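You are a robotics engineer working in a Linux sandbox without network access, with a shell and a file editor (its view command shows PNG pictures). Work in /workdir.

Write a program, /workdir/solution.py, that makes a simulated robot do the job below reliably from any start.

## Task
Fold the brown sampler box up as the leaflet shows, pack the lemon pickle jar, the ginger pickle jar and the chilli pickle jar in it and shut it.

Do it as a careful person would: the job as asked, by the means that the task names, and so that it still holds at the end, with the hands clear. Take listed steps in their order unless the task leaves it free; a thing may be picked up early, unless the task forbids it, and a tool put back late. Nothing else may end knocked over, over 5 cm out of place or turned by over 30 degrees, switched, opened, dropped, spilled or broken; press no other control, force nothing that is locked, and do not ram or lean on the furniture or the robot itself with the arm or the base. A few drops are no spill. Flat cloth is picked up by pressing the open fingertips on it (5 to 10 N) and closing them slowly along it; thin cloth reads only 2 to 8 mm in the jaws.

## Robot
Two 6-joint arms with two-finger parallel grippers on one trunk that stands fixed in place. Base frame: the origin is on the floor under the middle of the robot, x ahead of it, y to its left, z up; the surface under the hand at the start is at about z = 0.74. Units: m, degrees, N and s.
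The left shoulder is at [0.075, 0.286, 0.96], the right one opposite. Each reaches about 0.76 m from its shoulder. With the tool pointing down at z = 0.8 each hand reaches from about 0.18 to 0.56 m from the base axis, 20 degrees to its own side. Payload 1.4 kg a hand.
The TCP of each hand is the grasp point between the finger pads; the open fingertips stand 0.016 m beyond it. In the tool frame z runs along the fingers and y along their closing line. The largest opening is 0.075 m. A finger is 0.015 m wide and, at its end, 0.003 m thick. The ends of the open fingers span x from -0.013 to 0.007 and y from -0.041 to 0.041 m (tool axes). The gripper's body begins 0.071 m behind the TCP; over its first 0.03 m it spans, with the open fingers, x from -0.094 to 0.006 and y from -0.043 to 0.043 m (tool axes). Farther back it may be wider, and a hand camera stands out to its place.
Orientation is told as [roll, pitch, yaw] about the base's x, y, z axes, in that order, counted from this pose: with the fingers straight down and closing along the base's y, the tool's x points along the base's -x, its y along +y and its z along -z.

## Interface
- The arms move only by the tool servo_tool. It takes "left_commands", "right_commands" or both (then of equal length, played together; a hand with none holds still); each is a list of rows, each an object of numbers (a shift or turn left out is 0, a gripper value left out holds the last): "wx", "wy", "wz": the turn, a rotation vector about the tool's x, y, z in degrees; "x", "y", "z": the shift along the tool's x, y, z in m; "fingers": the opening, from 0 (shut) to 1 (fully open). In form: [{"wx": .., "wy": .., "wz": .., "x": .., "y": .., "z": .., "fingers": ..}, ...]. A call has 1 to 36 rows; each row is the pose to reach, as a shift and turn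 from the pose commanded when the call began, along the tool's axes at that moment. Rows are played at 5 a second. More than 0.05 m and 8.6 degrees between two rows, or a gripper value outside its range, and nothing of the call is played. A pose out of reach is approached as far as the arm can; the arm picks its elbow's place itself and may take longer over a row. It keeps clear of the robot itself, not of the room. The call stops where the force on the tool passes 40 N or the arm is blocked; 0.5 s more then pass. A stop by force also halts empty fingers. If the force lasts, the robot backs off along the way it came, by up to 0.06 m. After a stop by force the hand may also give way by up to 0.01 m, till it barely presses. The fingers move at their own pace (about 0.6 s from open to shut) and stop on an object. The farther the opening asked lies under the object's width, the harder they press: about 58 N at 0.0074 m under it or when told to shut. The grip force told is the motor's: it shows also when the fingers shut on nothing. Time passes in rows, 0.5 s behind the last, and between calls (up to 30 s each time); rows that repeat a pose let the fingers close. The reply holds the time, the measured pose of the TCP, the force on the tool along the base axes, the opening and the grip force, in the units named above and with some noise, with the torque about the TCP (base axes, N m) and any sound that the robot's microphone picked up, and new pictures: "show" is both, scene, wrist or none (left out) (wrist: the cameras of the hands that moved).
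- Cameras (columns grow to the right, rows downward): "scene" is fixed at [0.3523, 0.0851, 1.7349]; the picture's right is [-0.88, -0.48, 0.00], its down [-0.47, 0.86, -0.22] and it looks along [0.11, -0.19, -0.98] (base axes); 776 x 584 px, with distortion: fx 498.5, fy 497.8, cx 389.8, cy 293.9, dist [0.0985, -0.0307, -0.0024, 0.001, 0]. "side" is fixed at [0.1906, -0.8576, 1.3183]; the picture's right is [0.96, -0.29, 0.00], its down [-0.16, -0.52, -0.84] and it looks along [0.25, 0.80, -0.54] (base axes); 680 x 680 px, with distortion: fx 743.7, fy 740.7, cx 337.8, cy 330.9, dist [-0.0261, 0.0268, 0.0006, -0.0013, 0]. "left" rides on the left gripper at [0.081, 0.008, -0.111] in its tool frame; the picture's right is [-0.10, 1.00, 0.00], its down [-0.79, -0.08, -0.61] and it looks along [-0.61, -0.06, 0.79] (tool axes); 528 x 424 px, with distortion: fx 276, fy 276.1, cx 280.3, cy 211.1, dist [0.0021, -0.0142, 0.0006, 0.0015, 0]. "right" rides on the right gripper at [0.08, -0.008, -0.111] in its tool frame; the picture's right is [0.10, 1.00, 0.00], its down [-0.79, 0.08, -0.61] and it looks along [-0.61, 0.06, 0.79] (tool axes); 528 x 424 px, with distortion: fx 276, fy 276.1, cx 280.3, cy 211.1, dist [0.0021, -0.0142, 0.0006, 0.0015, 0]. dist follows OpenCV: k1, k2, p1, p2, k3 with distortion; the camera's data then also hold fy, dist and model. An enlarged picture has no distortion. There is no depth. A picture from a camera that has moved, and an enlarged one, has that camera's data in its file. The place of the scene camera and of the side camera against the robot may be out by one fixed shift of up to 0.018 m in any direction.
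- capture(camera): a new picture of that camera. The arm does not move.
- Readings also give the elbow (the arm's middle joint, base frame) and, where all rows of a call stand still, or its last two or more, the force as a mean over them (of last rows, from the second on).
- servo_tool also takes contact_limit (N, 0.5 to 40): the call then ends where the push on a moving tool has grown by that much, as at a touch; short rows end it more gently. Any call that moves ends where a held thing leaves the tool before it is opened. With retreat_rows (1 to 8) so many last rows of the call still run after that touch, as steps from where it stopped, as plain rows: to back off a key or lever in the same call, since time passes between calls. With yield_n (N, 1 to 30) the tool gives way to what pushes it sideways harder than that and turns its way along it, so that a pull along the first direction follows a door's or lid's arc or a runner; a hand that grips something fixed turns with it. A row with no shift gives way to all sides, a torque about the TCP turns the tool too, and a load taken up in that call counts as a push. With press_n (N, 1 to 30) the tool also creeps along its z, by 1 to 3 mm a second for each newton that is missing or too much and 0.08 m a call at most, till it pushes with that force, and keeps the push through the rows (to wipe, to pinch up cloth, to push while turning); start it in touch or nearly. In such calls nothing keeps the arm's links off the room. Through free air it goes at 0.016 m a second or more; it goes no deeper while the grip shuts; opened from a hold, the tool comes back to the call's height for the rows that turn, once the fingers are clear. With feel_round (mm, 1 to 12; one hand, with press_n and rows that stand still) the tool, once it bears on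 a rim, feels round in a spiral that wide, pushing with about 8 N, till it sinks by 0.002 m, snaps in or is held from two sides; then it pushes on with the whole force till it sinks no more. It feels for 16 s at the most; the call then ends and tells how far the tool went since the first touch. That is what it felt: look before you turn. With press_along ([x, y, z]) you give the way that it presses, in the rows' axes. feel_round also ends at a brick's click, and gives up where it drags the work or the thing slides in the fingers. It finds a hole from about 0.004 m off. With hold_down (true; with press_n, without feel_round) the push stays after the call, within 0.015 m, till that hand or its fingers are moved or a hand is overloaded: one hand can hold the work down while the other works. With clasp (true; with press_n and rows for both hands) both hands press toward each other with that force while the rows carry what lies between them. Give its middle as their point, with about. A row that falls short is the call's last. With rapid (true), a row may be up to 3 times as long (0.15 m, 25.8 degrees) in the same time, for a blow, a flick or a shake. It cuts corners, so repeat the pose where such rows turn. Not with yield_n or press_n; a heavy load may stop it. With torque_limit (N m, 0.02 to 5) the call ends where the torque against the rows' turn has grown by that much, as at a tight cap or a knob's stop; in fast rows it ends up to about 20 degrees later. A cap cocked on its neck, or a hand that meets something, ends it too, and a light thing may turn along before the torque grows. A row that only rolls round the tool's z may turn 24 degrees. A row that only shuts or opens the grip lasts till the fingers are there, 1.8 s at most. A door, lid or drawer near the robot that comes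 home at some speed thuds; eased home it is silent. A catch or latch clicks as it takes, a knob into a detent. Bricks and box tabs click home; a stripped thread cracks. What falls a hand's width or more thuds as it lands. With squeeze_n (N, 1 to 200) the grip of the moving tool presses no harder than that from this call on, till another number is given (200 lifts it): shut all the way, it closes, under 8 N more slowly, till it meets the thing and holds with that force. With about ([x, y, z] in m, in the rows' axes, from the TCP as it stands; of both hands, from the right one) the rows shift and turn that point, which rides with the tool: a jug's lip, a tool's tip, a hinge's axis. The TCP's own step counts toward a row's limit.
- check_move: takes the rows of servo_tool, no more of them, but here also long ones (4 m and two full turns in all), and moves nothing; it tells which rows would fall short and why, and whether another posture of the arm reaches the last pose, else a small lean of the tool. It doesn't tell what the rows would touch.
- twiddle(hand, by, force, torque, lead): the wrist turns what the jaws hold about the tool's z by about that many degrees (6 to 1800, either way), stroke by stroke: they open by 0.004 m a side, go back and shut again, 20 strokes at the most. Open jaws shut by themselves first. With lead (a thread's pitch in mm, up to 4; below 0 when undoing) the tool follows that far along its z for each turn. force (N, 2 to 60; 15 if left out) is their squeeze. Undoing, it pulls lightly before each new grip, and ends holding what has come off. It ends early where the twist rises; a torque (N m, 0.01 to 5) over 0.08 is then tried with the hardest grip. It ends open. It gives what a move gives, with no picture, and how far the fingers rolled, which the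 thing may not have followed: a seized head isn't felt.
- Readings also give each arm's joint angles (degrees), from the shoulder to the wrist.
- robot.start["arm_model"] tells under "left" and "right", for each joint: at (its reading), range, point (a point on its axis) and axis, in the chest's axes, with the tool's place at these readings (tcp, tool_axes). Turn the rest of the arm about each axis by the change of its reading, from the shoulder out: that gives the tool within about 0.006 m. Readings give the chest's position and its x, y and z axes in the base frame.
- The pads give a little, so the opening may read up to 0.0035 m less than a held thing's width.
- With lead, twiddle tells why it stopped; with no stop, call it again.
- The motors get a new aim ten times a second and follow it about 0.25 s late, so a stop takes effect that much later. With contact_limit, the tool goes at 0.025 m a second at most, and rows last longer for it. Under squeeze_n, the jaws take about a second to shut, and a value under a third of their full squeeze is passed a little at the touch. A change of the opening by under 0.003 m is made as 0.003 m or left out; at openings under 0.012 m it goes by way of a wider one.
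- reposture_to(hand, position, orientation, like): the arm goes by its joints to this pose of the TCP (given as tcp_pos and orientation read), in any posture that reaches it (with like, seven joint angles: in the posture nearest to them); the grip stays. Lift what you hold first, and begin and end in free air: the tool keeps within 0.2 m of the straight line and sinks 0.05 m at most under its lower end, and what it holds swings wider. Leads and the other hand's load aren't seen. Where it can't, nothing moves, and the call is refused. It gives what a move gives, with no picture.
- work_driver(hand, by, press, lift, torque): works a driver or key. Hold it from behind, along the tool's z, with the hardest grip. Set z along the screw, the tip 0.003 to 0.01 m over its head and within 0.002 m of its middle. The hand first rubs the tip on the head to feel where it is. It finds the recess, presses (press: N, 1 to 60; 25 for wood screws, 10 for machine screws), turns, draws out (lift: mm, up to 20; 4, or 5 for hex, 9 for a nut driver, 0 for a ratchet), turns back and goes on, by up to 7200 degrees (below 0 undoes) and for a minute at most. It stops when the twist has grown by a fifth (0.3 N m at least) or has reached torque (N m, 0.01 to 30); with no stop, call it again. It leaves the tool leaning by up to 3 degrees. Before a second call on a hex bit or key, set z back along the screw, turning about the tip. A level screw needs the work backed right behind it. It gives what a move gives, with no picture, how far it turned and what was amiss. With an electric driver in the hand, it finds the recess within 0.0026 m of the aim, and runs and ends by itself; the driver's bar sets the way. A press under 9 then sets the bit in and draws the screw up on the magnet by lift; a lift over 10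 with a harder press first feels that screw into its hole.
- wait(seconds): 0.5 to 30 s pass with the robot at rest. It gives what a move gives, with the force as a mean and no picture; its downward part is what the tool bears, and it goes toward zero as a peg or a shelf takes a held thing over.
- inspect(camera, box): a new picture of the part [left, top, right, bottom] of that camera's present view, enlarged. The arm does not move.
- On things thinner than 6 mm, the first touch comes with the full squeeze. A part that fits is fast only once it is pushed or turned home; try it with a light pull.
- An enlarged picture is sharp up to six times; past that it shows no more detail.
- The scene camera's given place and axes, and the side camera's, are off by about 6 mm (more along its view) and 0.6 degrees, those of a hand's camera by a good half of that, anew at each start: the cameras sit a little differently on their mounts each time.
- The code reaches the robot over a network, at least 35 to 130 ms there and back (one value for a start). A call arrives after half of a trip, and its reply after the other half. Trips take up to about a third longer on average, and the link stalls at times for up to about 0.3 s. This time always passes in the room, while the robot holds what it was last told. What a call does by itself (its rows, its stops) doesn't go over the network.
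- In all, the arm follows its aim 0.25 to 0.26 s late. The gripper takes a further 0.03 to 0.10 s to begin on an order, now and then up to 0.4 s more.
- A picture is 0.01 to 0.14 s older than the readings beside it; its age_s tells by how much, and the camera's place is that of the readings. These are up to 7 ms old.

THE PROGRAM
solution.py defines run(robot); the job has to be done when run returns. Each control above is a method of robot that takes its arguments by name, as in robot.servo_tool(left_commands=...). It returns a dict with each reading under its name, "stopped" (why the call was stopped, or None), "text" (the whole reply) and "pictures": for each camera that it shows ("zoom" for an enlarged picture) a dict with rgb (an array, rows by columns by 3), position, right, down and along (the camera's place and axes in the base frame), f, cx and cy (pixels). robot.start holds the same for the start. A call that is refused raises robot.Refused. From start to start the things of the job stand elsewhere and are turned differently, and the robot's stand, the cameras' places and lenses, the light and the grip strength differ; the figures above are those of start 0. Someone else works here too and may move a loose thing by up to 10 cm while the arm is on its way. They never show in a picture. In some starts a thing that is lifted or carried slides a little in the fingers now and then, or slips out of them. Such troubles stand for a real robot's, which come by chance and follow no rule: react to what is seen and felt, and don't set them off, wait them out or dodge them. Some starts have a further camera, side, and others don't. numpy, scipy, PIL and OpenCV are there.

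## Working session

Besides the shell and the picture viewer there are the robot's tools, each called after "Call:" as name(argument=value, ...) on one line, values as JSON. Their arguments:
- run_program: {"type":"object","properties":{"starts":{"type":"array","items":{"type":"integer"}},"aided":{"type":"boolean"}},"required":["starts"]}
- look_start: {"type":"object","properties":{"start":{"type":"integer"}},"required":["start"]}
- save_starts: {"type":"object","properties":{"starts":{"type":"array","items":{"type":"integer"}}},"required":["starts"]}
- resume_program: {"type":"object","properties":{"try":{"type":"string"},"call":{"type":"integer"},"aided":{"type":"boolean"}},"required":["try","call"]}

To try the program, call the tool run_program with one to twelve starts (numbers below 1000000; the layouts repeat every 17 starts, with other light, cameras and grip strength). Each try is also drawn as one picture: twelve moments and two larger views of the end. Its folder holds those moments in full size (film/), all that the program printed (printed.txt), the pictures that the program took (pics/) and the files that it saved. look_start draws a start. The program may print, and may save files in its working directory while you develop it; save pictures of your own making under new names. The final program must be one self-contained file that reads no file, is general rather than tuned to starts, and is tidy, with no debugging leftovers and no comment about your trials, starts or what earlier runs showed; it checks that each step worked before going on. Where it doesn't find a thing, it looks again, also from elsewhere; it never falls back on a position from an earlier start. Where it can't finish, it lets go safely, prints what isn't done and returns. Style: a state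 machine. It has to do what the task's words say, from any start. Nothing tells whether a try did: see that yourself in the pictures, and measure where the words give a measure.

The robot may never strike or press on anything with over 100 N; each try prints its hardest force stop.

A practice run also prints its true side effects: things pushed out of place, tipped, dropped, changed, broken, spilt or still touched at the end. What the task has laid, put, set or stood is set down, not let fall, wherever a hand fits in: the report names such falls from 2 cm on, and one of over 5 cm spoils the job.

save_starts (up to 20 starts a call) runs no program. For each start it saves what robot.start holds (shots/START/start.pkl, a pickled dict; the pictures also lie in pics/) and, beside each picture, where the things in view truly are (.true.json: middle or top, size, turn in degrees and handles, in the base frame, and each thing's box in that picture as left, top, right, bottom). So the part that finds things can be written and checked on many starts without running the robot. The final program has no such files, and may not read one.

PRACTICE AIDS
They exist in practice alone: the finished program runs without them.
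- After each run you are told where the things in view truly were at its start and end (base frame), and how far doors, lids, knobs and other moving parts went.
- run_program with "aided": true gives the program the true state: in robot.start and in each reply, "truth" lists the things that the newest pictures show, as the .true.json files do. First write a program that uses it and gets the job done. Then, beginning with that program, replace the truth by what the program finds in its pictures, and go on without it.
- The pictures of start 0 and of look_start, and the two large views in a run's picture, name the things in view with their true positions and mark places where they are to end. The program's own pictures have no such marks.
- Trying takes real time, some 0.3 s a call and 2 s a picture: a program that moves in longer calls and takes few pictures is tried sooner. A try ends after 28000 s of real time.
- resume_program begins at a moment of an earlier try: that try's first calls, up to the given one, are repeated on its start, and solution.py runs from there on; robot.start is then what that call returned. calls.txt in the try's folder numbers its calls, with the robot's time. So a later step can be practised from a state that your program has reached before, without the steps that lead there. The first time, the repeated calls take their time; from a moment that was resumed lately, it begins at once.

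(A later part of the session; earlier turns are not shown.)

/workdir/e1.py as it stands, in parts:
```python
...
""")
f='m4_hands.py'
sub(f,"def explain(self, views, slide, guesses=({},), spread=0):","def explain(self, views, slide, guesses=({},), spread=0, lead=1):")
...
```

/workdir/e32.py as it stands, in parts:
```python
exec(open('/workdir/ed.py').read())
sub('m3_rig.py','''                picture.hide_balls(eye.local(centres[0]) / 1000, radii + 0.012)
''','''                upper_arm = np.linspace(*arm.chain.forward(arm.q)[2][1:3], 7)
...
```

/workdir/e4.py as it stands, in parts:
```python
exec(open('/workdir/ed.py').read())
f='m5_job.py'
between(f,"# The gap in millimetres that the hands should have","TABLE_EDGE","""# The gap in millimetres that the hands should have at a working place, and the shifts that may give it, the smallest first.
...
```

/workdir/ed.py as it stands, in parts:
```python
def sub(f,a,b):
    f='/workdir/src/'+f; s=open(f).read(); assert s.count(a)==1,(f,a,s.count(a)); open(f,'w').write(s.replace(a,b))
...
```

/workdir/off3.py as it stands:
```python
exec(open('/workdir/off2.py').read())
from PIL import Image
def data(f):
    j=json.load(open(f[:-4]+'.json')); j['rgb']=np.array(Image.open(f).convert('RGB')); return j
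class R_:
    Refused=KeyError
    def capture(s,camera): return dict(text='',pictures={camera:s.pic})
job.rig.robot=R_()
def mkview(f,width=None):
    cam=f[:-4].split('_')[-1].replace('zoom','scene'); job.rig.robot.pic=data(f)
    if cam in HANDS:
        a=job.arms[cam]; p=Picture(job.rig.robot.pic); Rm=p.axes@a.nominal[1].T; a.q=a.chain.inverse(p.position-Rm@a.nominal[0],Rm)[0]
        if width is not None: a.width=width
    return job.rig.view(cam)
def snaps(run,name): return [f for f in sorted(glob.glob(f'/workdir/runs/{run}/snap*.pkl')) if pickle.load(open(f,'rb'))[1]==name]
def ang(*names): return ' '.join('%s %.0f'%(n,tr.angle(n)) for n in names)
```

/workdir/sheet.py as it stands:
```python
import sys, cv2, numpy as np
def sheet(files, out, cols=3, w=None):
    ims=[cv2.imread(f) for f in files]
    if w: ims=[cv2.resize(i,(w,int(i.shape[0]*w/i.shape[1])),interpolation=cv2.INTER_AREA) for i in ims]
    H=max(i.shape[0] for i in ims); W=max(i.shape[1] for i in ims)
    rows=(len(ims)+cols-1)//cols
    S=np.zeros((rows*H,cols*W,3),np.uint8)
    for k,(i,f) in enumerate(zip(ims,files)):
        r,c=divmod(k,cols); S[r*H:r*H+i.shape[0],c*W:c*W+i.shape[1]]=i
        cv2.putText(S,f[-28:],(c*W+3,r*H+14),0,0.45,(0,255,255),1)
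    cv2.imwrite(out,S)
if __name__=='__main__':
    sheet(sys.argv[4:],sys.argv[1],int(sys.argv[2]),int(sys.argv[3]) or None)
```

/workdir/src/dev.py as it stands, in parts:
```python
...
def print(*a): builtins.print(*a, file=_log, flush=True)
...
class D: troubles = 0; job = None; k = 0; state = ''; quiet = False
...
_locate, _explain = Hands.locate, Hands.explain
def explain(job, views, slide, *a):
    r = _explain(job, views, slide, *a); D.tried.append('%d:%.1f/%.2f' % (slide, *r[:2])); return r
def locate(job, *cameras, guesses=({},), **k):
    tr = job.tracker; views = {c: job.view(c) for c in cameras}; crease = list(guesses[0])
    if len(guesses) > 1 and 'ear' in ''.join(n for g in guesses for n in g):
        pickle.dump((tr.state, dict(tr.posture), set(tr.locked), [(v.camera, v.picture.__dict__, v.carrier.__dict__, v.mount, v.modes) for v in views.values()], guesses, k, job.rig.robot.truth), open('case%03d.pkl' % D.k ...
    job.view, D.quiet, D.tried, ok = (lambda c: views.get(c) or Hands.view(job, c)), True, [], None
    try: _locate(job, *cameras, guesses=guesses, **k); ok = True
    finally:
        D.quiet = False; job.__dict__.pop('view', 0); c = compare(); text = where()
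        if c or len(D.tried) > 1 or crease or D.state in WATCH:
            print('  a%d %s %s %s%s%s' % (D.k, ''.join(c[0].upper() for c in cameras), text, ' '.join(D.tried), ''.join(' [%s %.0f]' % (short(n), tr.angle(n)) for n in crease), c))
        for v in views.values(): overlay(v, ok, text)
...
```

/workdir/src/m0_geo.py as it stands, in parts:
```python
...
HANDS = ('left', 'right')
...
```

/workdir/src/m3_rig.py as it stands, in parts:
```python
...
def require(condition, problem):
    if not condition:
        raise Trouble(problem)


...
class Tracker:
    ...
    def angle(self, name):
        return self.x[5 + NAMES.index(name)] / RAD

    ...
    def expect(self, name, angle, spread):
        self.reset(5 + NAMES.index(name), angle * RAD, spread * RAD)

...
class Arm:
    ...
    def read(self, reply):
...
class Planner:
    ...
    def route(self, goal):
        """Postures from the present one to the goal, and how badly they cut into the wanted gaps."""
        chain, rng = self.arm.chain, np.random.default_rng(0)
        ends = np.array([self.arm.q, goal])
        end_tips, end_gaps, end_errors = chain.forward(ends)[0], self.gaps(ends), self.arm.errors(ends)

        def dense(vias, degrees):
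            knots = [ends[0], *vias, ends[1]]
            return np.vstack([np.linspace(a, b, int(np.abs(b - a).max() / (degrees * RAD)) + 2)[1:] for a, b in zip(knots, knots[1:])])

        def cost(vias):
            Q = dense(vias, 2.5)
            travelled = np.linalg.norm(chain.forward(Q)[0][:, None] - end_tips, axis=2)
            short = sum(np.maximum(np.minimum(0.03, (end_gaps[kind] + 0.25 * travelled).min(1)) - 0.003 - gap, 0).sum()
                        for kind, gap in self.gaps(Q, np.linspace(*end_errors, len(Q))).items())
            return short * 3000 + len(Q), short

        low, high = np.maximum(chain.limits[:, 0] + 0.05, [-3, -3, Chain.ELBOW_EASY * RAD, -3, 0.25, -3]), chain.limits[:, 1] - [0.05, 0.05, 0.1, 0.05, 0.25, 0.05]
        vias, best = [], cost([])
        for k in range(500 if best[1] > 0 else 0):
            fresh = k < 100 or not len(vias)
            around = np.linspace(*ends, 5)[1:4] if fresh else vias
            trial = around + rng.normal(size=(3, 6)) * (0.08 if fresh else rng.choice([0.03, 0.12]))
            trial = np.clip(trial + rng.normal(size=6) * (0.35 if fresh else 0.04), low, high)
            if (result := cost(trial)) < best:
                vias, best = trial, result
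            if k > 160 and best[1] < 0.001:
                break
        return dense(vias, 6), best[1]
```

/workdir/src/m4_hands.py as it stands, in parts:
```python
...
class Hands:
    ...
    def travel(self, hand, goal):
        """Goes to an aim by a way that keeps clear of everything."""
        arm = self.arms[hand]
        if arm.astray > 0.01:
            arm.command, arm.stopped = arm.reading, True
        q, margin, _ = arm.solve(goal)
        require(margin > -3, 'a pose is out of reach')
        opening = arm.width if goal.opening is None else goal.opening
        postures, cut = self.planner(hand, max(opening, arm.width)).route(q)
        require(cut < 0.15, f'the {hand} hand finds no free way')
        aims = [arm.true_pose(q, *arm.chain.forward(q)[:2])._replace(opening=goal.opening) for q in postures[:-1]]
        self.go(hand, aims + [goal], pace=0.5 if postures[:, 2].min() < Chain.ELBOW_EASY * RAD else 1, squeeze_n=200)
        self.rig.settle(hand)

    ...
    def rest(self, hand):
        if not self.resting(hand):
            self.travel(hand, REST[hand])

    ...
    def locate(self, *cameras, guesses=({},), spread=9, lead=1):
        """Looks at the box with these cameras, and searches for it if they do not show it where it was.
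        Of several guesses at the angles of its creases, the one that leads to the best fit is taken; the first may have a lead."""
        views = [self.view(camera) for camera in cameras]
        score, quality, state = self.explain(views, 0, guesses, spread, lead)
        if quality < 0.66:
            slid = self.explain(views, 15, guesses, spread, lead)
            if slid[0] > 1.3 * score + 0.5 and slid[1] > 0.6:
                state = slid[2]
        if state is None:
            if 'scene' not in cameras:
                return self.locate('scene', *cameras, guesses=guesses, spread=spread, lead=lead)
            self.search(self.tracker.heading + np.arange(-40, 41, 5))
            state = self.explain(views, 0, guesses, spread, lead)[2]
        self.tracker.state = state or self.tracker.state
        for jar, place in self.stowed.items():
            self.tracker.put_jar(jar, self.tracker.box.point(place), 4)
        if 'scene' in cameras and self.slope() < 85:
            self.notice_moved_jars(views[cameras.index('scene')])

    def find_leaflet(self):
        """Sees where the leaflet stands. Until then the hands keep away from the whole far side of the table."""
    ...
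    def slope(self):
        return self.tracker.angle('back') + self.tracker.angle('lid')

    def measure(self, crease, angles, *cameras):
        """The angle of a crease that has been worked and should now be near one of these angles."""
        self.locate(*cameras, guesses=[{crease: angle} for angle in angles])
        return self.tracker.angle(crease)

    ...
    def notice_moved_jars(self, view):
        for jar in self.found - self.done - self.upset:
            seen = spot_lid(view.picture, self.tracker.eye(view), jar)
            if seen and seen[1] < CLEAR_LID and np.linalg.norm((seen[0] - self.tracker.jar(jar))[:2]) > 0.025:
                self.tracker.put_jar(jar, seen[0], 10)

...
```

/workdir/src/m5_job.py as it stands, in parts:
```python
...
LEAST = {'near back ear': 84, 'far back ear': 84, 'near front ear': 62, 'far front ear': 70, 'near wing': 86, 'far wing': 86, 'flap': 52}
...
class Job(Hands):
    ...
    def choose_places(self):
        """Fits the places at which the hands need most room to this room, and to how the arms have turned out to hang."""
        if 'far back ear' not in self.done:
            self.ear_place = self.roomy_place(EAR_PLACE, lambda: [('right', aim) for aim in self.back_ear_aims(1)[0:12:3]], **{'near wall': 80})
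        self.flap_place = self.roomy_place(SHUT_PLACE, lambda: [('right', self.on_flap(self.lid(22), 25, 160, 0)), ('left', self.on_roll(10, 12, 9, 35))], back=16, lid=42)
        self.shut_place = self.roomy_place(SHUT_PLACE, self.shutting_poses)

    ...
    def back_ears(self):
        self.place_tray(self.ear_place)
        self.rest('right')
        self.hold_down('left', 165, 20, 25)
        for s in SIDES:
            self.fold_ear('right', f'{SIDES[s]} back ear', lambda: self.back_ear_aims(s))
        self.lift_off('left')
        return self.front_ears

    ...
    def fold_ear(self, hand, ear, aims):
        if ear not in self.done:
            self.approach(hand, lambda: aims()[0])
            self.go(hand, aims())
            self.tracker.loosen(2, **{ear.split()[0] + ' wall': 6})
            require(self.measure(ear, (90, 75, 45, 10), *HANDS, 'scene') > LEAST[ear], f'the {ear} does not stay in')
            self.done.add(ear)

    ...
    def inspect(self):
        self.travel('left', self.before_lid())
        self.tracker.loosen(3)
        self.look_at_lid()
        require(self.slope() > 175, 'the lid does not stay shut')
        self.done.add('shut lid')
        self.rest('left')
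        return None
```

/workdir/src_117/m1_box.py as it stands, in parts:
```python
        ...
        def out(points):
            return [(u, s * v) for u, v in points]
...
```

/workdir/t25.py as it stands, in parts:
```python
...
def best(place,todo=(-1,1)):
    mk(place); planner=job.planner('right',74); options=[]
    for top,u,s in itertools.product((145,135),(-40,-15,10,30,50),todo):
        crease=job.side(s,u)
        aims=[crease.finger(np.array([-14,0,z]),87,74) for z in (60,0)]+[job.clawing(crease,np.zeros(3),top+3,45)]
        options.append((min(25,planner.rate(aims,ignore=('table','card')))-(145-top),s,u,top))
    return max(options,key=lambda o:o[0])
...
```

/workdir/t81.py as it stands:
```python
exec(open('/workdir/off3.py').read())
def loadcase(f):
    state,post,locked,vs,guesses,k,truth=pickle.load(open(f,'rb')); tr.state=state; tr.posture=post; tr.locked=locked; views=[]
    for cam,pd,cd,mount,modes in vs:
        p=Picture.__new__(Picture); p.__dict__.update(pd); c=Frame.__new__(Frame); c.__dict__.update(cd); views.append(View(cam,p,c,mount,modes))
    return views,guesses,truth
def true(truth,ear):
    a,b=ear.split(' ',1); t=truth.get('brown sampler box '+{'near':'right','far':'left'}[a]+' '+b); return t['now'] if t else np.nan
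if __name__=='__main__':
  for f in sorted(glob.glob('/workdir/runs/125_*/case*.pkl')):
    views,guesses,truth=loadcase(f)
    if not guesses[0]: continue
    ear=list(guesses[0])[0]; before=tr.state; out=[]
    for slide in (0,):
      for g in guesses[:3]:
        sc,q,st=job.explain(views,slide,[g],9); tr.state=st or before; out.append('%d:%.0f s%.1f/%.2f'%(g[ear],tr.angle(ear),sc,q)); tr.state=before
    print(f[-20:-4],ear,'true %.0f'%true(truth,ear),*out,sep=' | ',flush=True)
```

View /workdir/v/a.png

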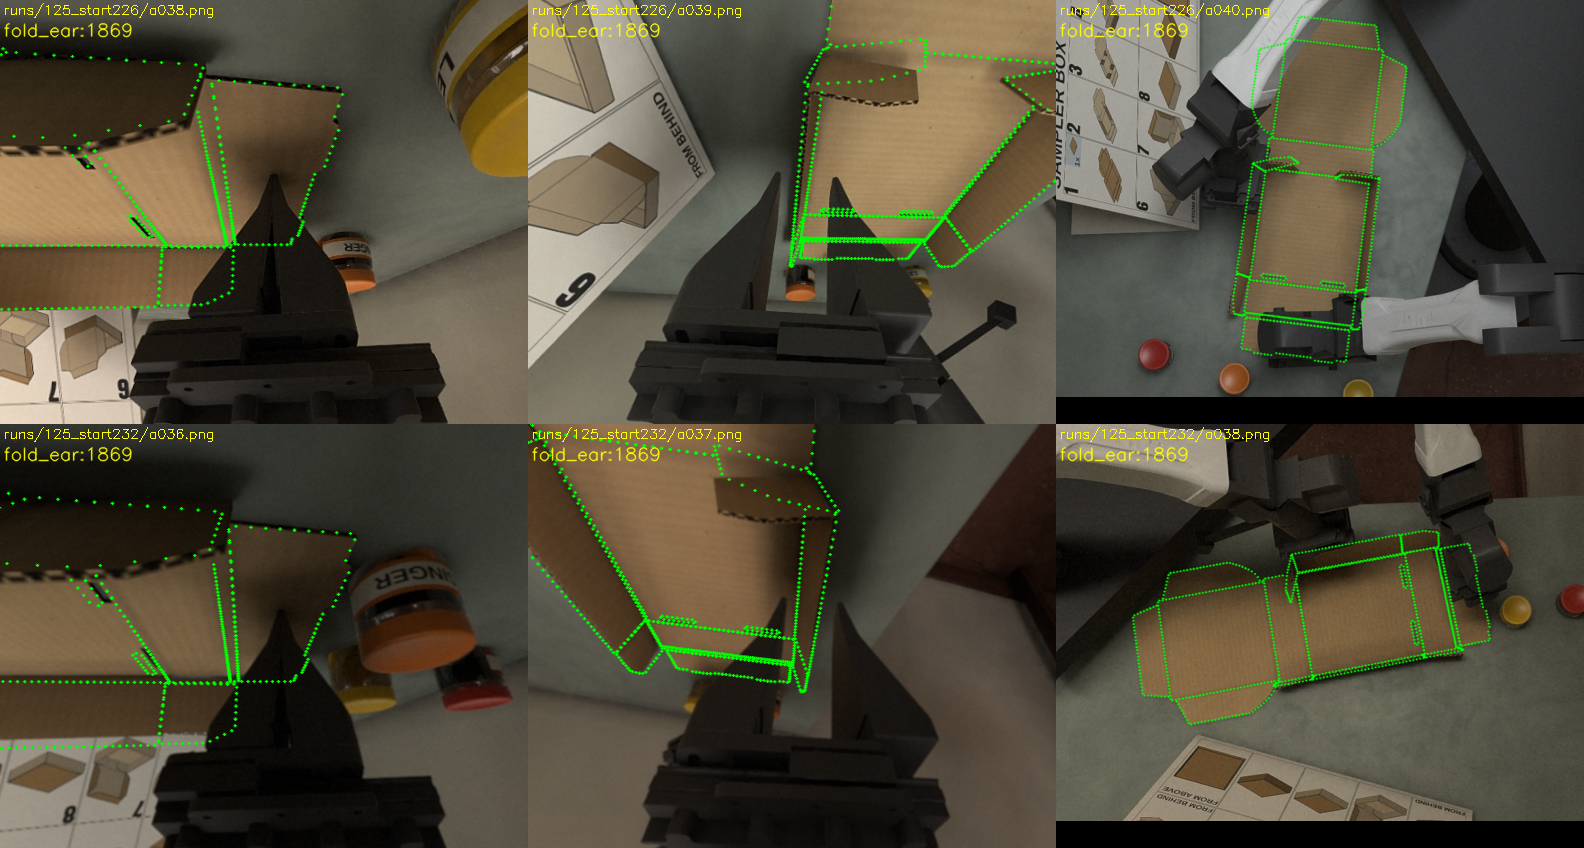

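```bash
cd /workdir && cat > t82.py <<'EOF'
exec(open('/workdir/t81.py').read().split("if __name__")[0])
for f in sorted(glob.glob('/workdir/runs/125_*/case*.pkl'))[int(sys.argv[1])::2]:
    views,guesses,truth=loadcase(f)
    if not guesses[0] or not list(guesses[0])[0].endswith(' ear'): continue
    ear=list(guesses[0])[0]; V={v.camera:v for v in views}; job.view=lambda c:V[c]; job.notice_moved_jars=lambda v:None
    job.locate(*V,guesses=guesses); first=tr.angle(ear); before=tr.state; out=[]
    for g in guesses[:3]:
        sc,q,st=job.explain(views,0,[g],9); tr.state=st or before; out.append((g[ear],tr.angle(ear),sc,q)); tr.state=before
    print(f[-17:-4],ear[:10],'true %.0f first %.0f'%(true(truth,ear),first),*['%d:%.0f %+.1f/%.2f'%(a,b,s-out[0][2],q) for a,b,s,q in out],sep=' | ',flush=True)
EOF
(python3 t82.py 0 > v/0.txt &) ; python3 t82.py 1 > v/1.txt; sleep 8; sort v/0.txt v/1.txt
```

```text
rt223/case037 | near back  | true 90 first 92 | 90:92 +0.0/0.62 | 75:80 -0.7/0.62 | 45:45 -1.7/0.62
rt223/case041 | far back e | true 90 first 92 | 90:92 +0.0/0.61 | 75:91 -0.1/0.61 | 45:43 -1.4/0.61
rt223/case048 | near front | true 81 first 82 | 90:82 +0.0/0.73 | 75:80 +0.0/0.73 | 45:41 -1.4/0.73
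rt223/case052 | far front  | true 90 first 93 | 90:93 +0.0/0.77 | 75:86 -1.3/0.72 | 45:41 -4.3/0.63
rt226/case034 | near back  | true 90 first 92 | 90:92 +0.0/0.55 | 75:81 -1.0/0.55 | 45:43 -1.6/0.55
rt226/case038 | far back e | true 90 first 74 | 90:92 +0.0/0.58 | 75:91 +0.0/0.58 | 45:45 -1.2/0.58
rt226/case055 | far back e | true 94 first 96 | 90:96 +0.0/0.54 | 75:76 -1.3/0.54 | 45:42 -1.7/0.54
rt226/case062 | near front | true 81 first 83 | 90:83 +0.0/0.72 | 75:82 -0.0/0.72 | 45:42 -1.2/0.71
rt226/case066 | far front  | true 90 first 92 | 90:92 +0.0/0.78 | 75:85 -1.2/0.71 | 45:50 -4.2/0.62
rt227/case045 | near back  | true 90 first 92 | 90:92 +0.0/0.63 | 75:79 -1.3/0.63 | 45:48 -3.2/0.63
rt227/case049 | far back e | true 90 first 92 | 90:92 +0.0/0.57 | 75:91 -0.1/0.57 | 45:43 -1.6/0.57
rt227/case056 | near front | true 81 first 81 | 90:86 +0.0/0.68 | 75:81 +0.6/0.72 | 45:44 -0.6/0.71
rt227/case060 | far front  | true 90 first 93 | 90:93 +0.0/0.76 | 75:89 -0.4/0.71 | 45:44 -4.9/0.58
rt229/case045 | near back  | true 90 first 92 | 90:93 +0.0/0.64 | 75:90 -0.8/0.64 | 45:43 -3.9/0.64
rt229/case049 | far back e | true 92 first 93 | 90:93 +0.0/0.73 | 75:93 -0.1/0.72 | 45:47 -2.0/0.70
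rt229/case056 | near front | true 79 first 80 | 90:80 +0.0/0.69 | 75:80 -0.0/0.69 | 45:45 -1.5/0.67
rt229/case060 | far front  | true 91 first 93 | 90:93 +0.0/0.74 | 75:93 +0.3/0.74 | 45:49 -4.6/0.58
rt231/case035 | near back  | true 90 first 92 | 90:91 +0.0/0.63 | 75:79 -0.9/0.63 | 45:42 -1.6/0.63
rt231/case039 | far back e | true 90 first 98 | 90:98 +0.0/0.55 | 75:78 -0.6/0.54 | 45:43 -1.2/0.53
rt231/case048 | near front | true 79 first 80 | 90:80 +0.0/0.71 | 75:78 +0.0/0.71 | 45:49 -0.9/0.72
rt231/case052 | far front  | true 90 first 90 | 90:90 +0.0/0.72 | 75:90 +0.1/0.72 | 45:51 -3.2/0.64
rt232/case036 | near back  | true 90 first 74 | 90:91 +0.0/0.56 | 75:78 -1.2/0.56 | 45:47 -1.6/0.56
rt232/case074 | near back  | true 94 first 94 | 90:94 +0.0/0.67 | 75:74 -1.0/0.68 | 45:43 -1.8/0.67
rt232/case078 | far back e | true 90 first 92 | 90:92 +0.0/0.52 | 75:92 -0.1/0.52 | 45:42 -1.6/0.52
rt232/case085 | near front | true 83 first 87 | 90:87 +0.0/0.69 | 75:87 +0.0/0.70 | 45:35 -1.0/0.70
rt232/case089 | far front  | true 90 first 88 | 90:94 +0.0/0.75 | 75:88 -0.1/0.71 | 45:42 -3.8/0.60
rt236/case046 | near back  | true 90 first 93 | 90:93 +0.0/0.66 | 75:91 -0.5/0.66 | 45:47 -1.6/0.66
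rt236/case050 | far back e | true 90 first 91 | 90:91 +0.0/0.56 | 75:91 +0.0/0.56 | 45:45 -2.4/0.56
rt236/case057 | near front | true 80 first 81 | 90:82 +0.0/0.73 | 75:81 +0.0/0.73 | 45:46 -1.1/0.71
rt236/case061 | far front  | true 90 first 93 | 90:93 +0.0/0.74 | 75:89 -0.7/0.70 | 45:41 -4.5/0.56
rt237/case034 | near back  | true 90 first 91 | 90:91 +0.0/0.70 | 75:79 -1.5/0.70 | 45:41 -2.0/0.70
rt237/case038 | far back e | true 90 first 92 | 90:92 +0.0/0.57 | 75:91 -0.1/0.57 | 45:45 -2.1/0.57
rt237/case045 | near front | true 81 first 83 | 90:83 +0.0/0.72 | 75:80 +0.3/0.72 | 45:41 -0.7/0.71
rt237/case049 | far front  | true 90 first 93 | 90:93 +0.0/0.73 | 75:88 -0.7/0.70 | 45:46 -4.5/0.55
```

```bash
cd /workdir && cat > e5.py <<'EOF'
exec(open('/workdir/ed.py').read())
f='m5_job.py'
sub(f,"**{'near wall': 80})","**{'near wall': 73})")
sub(f,"""            require(self.measure(ear, (90, 75, 45, 10), *HANDS, 'scene') > LEAST[ear], f'the {ear} does not stay in')
""","""            guesses = [{ear: angle} for angle in (90, 75, 45, 10)]
            views = self.locate(*HANDS, 'scene', guesses=guesses)
            # An ear is so small that the guesses are compared once more, now that the box's place is settled.
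            self.tracker.state = self.explain(views, 0, guesses, 9)[2] or self.tracker.state
            require(self.tracker.angle(ear) > LEAST[ear], f'the {ear} does not stay in')
""")
sub(f,"""        self.rest('right')
        return self.inspect""","""        self.tracker.expect('top', 88, 5)
        self.tracker.expect('inner', 91, 5)
        self.rest('right')
        return self.inspect""")
sub(f,"self.slope() > 175","self.slope() > 174")
f='m4_hands.py'
sub(f,"""            self.notice_moved_jars(views[cameras.index('scene')])
""","""            self.notice_moved_jars(views[cameras.index('scene')])
        return views
""")
sub(f,"the first may have a lead.\"\"\"","the first may have a lead.\n        Gives the views.\"\"\"")
sub(f,"require(cut < 0.15,","require(cut < 0.09,")
f='m3_rig.py'
sub(f,"def cost(vias):","def cost(vias, wanted=0.03):")
sub(f,"np.minimum(0.03, (end_gaps[kind]","np.minimum(wanted, (end_gaps[kind]")
sub(f,"return dense(vias, 6), best[1]","return dense(vias, 6), cost(vias, 0.015)[1]")
sub(f,"and how badly they cut into the wanted gaps","and how badly they cut into half of the wanted gaps")
f='dev.py'
sub(f,"    try: _locate(job, *cameras, guesses=guesses, **k); ok = True","    try: r = _locate(job, *cameras, guesses=guesses, **k); ok = True; return r")
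sub(f,"    r = _explain(job, views, slide, *a); D.tried","    q, D.quiet = D.quiet, True; r = _explain(job, views, slide, *a); D.quiet = q; D.tried")
sub(f,"'ear' in ''.join(n for g in guesses for n in g)","any(n.endswith(' ear') for g in guesses for n in g)")
EOF
python3 e5.py; ./mk.sh "WATCH={'tuck_flap':'hand'};RECOVER=False;FROM='tuck_flap';STOP='press_lid';SPLIT={('tuck_flap',23):[4,6,8,11,14,17,19]}"
```

```text
(no output)
```

Call:
resume_program(try="125_start226", call=361, aided=true)

```text
start 226: the program ran to its end; ended at 836 s after 26 calls; force stops 0; side effects: none; picture: runs/128_start226/film.png
truly, at the start (base frame, m): brown sampler box middle [0.308, -0.092, 0.741], turned 136.0 degrees; lemon pickle jar middle [0.474, 0.193, 0.76], turned 18.0 degrees; brown sampler box inside top [0.307, -0.093, 0.743], turned 136.0 degrees; ginger pickle jar middle [0.609, 0.067, 0.76], turned -161.0 degrees; chilli pickle jar middle [0.706, 0.008, 0.76], turned -179.0 degrees; brown sampler box left side middle [0.385, -0.165, 0.741], turned to 0.0 degrees (shut 90.0, open 0.0); brown sampler box left back ear middle [0.308, -0.245, 0.741], turned to 0.0 degrees (shut 90.0, open 0.0); brown sampler box right front ear middle [0.309, 0.063, 0.741], turned to -0.0 degrees (shut 90.0, open 0.0); brown sampler box back wall middle [0.231, -0.172, 0.741], turned to -0.0 degrees (shut 90.0, open 0.0); brown sampler box inner wall middle [0.423, 0.029, 0.741], turned to 0.0 degrees (shut 90.0, open 0.0); brown sampler box left front ear middle [0.462, -0.083, 0.741], turned to -0.0 degrees (shut 90.0, open 0.0); brown sampler box wall top middle [0.404, 0.009, 0.741], turned to -0.0 degrees (shut 90.0, open 0.0); brown sampler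 box front wall middle [0.385, -0.011, 0.741], turned to -0.0 degrees (shut 90.0, open 0.0); brown sampler box left lid wing middle [0.226, -0.317, 0.741], turned to 0.0 degrees (shut 90.0, open 0.0); brown sampler box right side middle [0.231, -0.018, 0.741], turned to 0.0 degrees (shut 90.0, open 0.0); brown sampler box lid middle [0.158, -0.249, 0.741], turned to 0.0 degrees (shut 90.0, open 0.0)
truly, at the end (base frame, m): brown sampler box middle [0.396, -0.015, 0.741], turned 167.0 degrees; brown sampler box inside top [0.396, -0.017, 0.743], turned 167.0 degrees; brown sampler box wall top middle [0.415, 0.066, 0.791], turned to 76.6 degrees (shut 90.0, open 0.0); brown sampler box front wall middle [0.416, 0.069, 0.766], turned to 89.6 degrees (shut 90.0, open 0.0); brown sampler box inner wall middle [0.414, 0.062, 0.768], turned to 102.3 degrees (shut 90.0, open 0.0); brown sampler box lid flap middle [0.413, 0.058, 0.769], turned to 86.8 degrees (shut 90.0, open 0.0); brown sampler box back wall middle [0.376, -0.101, 0.766], turned to 87.5 degrees (shut 90.0, open 0.0); brown sampler box right front ear middle [0.364, 0.078, 0.766], turned to 89.6 degrees (shut 90.0, open 0.0); brown sampler box right back ear middle [0.325, -0.084, 0.766], turned to 89.8 degrees (shut 90.0, open 0.0); brown sampler box left back ear middle [0.43, -0.109, 0.766], turned to 89.9 degrees (shut 90.0, open 0.0); brown sampler box lid middle [0.395, -0.022, 0.79], turned to 93.0 degrees (shut 90.0, open 0.0); brown sampler box right lid wing middle [0.322, -0.002, 0.771], turned to 94.6 degrees (shut 90.0, open 0.0); brown sampler box right side middle [0.316, 0.003, 0.766], turned to 89.4 degrees (shut 90.0, open 0.0); brown sampler box left lid wing middle [0.468, -0.036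, 0.771], turned to 95.8 degrees (shut 90.0, open 0.0); brown sampler box left side middle [0.476, -0.034, 0.766], turned to 89.4 degrees (shut 90.0, open 0.0); leaflet middle [0.57, -0.363, 0.873], turned -116.0 degrees
truly, parts that move: brown sampler box left side turns from 90 (shut) to 0 (open) degrees: 0 at the start, 0 to 89.4 on the way, 89.4 at the end; brown sampler box left back ear turns from 90 (shut) to 0 (open) degrees: 0 at the start, 0 to 93 on the way, 89.9 at the end; brown sampler box right front ear turns from 90 (shut) to 0 (open) degrees: -0 at the start, -0 to 89.6 on the way, 89.6 at the end; brown sampler box back wall turns from 90 (shut) to 0 (open) degrees: -0 at the start, -0 to 88.7 on the way, 87.5 at the end; brown sampler box inner wall turns from 90 (shut) to 0 (open) degrees: 0 at the start, 0 to 102.3 on the way, 102.3 at the end; brown sampler box left front ear turns from 90 (shut) to 0 (open) degrees: -0 at the start, -0 to -0 on the way, -0 at the end; brown sampler box wall top turns from 90 (shut) to 0 (open) degrees: -0 at the start, -0 to 76.6 on the way, 76.6 at the end; brown sampler box front wall turns from 90 (shut) to 0 (open) degrees: -0 at the start, -0 to 89.6 on the way, 89.6 at the end
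```

```bash
cd /workdir; cat runs/128_start226/log.txt | cut -c1-200; python3 sheet.py v/a.png 4 420 $(ls runs/128_start226/pics/*left.png | sed -n 2,9p)
```

```text
resumed 0.0 /workdir/runs/127_start226/snap363.pkl
== tuck_flap call 363 t815 cpu1
    tuck_flap:2257 l tip[63.  2. 88.] F[1. 3. 1.] w74.8 g0 a0 fro=90+0 top=77+0 inn=102-0 bac=87+2 lid=72-7 fla=68+0 Fwa=89-1 Fwi=96-4 Nwa=89-1 NFea=90+1 NBea=90-1 Nwi=95+10 box(397 -18 77 t0)
    tuck_flap:2257 l tip[57. -0. 86.] F[-1. -1.  1.] w71.8 g0 a1
   ! tuck_flap:2257 stopped in row 2 (left hand): the held thing left the tool
    tuck_flap:2257 l tip[47.  1. 86.] F[1. 0. 3.] w63.0 g1 a2 fla=88-20
    tuck_flap:2257 l tip[36. -0. 88.] F[ 1. -1.  2.] w50.6 g1 a3 fla=112-44
    tuck_flap:2257 l tip[35. -1. 91.] F[-2. -6. -1.] w42.4 g2 a4 lid=70-5 fla=125-57
    tuck_flap:2257 l tip[38.  0. 93.] F[-1. -1. -1.] w29.2 g2 a5 fla=136-68
    tuck_flap:2257 l tip[42.  1. 94.] F[-0. -2.  1.] w25.2 g2 a6 fla=144-76 box(396 -15 77 t0) err(1 -3 -0.2)
    tuck_flap:2257 l tip[48.  1. 79.] F[-0.  1.  1.] w25.2 g2 a7 bac=89-0 lid=76-10
    tuck_flap:2258 l tip[80. -1. 48.] F[1. 2. 1.] w61.1 g0 a8 lid=93-27 fla=87-19
    tuck_flap:2259 l tip[138.   0. 105.] F[-0. -4. -1.] w59.6 g0 a9
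    tuck_flap:2259 r tip[-108.   15.  121.] F[ 1. -1. -3.] w75.0 g0 a10
  a11 LS tuck_flap:2262 0:37.5/0.85 [bac 89] [lid 89] [fla 88] lid=93-4 fla=87+1 FBea=90+3 err(0 1 -0.1)
== press_lid call 389 t834 cpu6
END call 389 t834 cpu6
```

View /workdir/v/a.png

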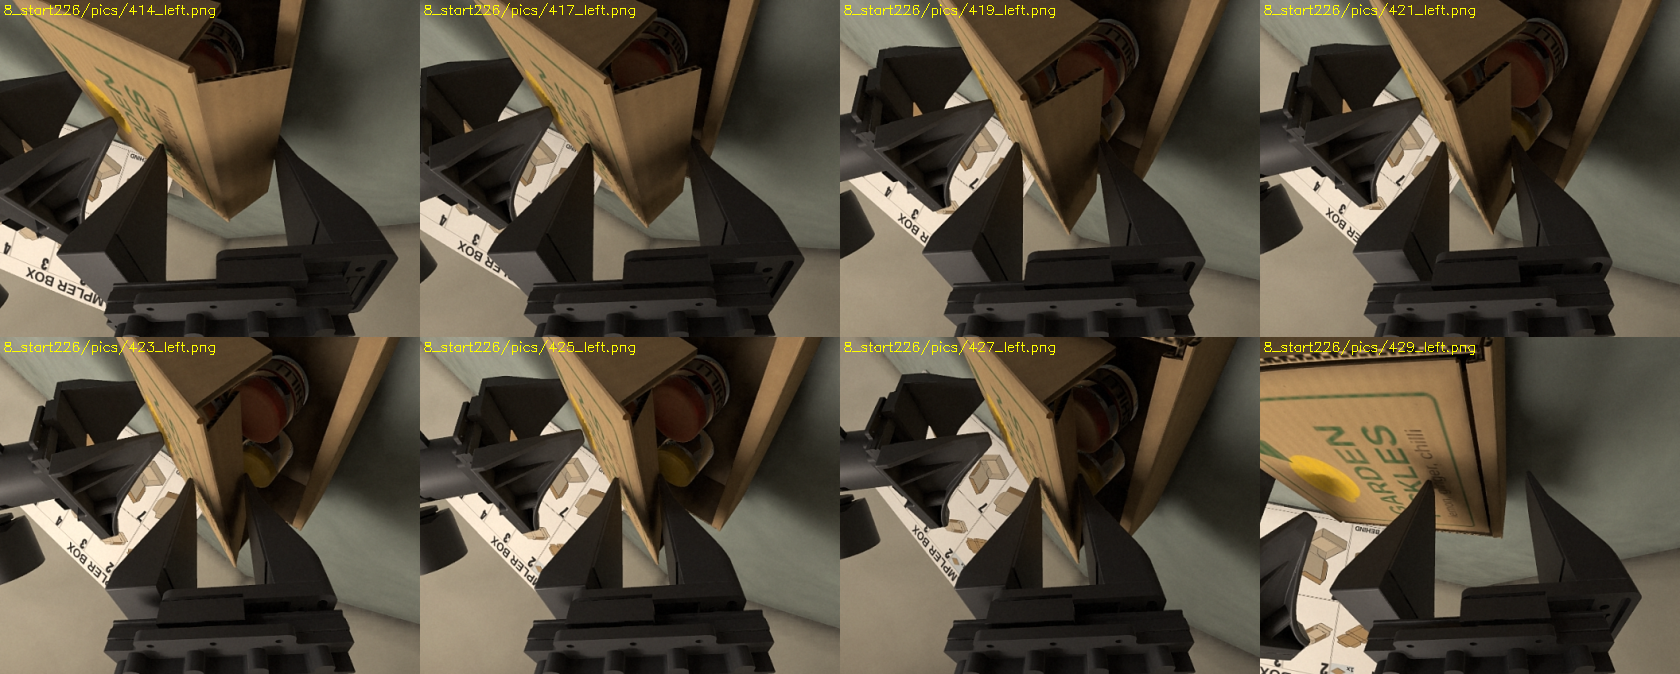

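```bash
cd /workdir && cat mk.sh && wc -l src/*.py && grep -n "3.5 \* ramp" src/*.py
```

```text
#!/bin/bash
# mk.sh [dev settings] ; "final" builds without the harness
cd /workdir; python3 - "$1" <<'P'
import sys,glob
parts=[open(f).read().strip('\n') for f in sorted(glob.glob('src/m[0-9]*.py'))]
s='\n\n\n'.join(parts[:-1])+'\n\n'+parts[-1]+'\n'
if sys.argv[1]!='final': s+=open('src/dev.py').read()+sys.argv[1]+'\n'
open('solution.py','w').write(s); compile(s,'solution.py','exec')
P
   146 src/dev.py
    29 src/dry.py
   186 src/m0_geo.py
   121 src/m1_box.py
   347 src/m2_see.py
   472 src/m3_rig.py
   496 src/m4_hands.py
   674 src/m5_job.py
    84 src/m6_run.py
  2555 total
src/m5_job.py:621:            return astride(gape, lower, behind, 3.5 * ramp(angle, 80, 115))
```

```bash
cd /workdir && awk '/^def tuck_flap/,/^def press_lid/' src/m5_job.py; grep -n "def \|^class " src/m5_job.py src/m6_run.py
```

```text
src/m5_job.py:34:class Job(Hands):
src/m5_job.py:38:    def survey(self):
src/m5_job.py:53:    def room_at(self, place, poses, **creases):
src/m5_job.py:63:    def roomy_place(self, usual, poses, **creases):
src/m5_job.py:72:    def shutting_poses(self):
src/m5_job.py:75:    def choose_places(self):
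src/m5_job.py:82:    def clear_table(self):
src/m5_job.py:97:    def next_step(self):
src/m5_job.py:102:    def side_walls(self):
src/m5_job.py:123:    def pull_blank(self):
src/m5_job.py:125:        def behind(pitch, gap, z, newtons=0):
src/m5_job.py:146:    def clawing(crease, tip, lean, gap, newtons):
src/m5_job.py:151:    def over_wall(self, x, z, gap, newtons=0, pitch=0):
src/m5_job.py:155:    def claw_wall(self):
src/m5_job.py:158:        def inner_tip():
src/m5_job.py:182:    def pinch_wall(self):
src/m5_job.py:194:    def bend_wall(self):
src/m5_job.py:196:        def astride(angle, opening, out=0):
src/m5_job.py:213:    def back_ears(self):
src/m5_job.py:222:    def place_tray(self, place):
src/m5_job.py:229:    def front_ears(self):
src/m5_job.py:239:    def fold_ear(self, hand, ear, aims):
src/m5_job.py:251:    def at_ear(self, s, end, along, inside, height=26, gap=0, lean=86, pitch=0, yaw=0, push=(0, 0)):
src/m5_job.py:259:    def back_ear_aims(self, s):
src/m5_job.py:262:        def sweep(angle, height=26):
src/m5_job.py:268:        def astride(along, inside, gap, pitch=28, height=24):
src/m5_job.py:275:    def near_front_ear_aims(self):
src/m5_job.py:276:        def sweep(angle, height=26):
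src/m5_job.py:285:    def far_front_ear_aims(self):
src/m5_job.py:287:        def sweep(angle, height=28):
src/m5_job.py:296:    def get_under_front(self):
src/m5_job.py:298:        def beside(angle, up=0):
src/m5_job.py:301:        def low(u, z):
src/m5_job.py:313:    def roll_front(self):
src/m5_job.py:316:        def behind(front, roll, closing=0):
src/m5_job.py:358:    def on_top(self, u, v, z, newtons=0, lean=(0, 0.1)):
src/m5_job.py:361:    def lock_front(self):
src/m5_job.py:363:        def on_top(z, newtons=0):
src/m5_job.py:384:    def prepare_tipping(self):
src/m5_job.py:389:        def tipped(angle, hinge):
src/m5_job.py:396:    def level_tray(self):
src/m5_job.py:405:    def back_wall(self):
src/m5_job.py:419:    def on_flap(self, lid, v, lean, opening, out=0):
src/m5_job.py:424:    def crease_lid(self):
src/m5_job.py:426:        def offered(opening, out=0):
src/m5_job.py:460:    def lid(self, slope=None):
src/m5_job.py:466:    def wings(self):
src/m5_job.py:479:    def bend_wing(self, s):
src/m5_job.py:482:        def on_wing(angle, opening, slope=70, out=0):
src/m5_job.py:498:    def squeeze_wing(self, s):
src/m5_job.py:502:        def astride(v, inner, outer, newtons=0, out=0):
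src/m5_job.py:519:    def flap(self):
src/m5_job.py:520:        def on_flap(slope, lean, opening, out=0):
src/m5_job.py:523:        def standing(opening, out=0):
src/m5_job.py:549:    def place_box(self):
src/m5_job.py:560:    def pack(self):
src/m5_job.py:580:    def at_back(self, u, z, lean=16, newtons=0, gap=75):
src/m5_job.py:585:    def at_front(self, u, z, lean=50, gap=0, force=None):
src/m5_job.py:589:    def lower_lid(self):
src/m5_job.py:608:    def tuck_flap(self):
src/m5_job.py:611:        def edge(gape):
src/m5_job.py:614:        def astride(gape, lower, behind=22, newtons=0):
src/m5_job.py:619:        def folding(gape, angle, reach, behind):
src/m5_job.py:637:    def before_lid(self):
src/m5_job.py:640:    def jars_show(self, camera):
src/m5_job.py:646:    def look_at_lid(self):
src/m5_job.py:653:    def press_lid(self):
src/m5_job.py:655:        def on_top(u, z, newtons=0):
src/m5_job.py:667:    def inspect(self):
src/m6_run.py:3:    def free_hand(self, hand):
src/m6_run.py:17:    def free_hands(self):
src/m6_run.py:26:    def recover(self):
src/m6_run.py:47:    def look_round(self):
src/m6_run.py:63:    def work(self, state):
src/m6_run.py:82:def run(robot):
```

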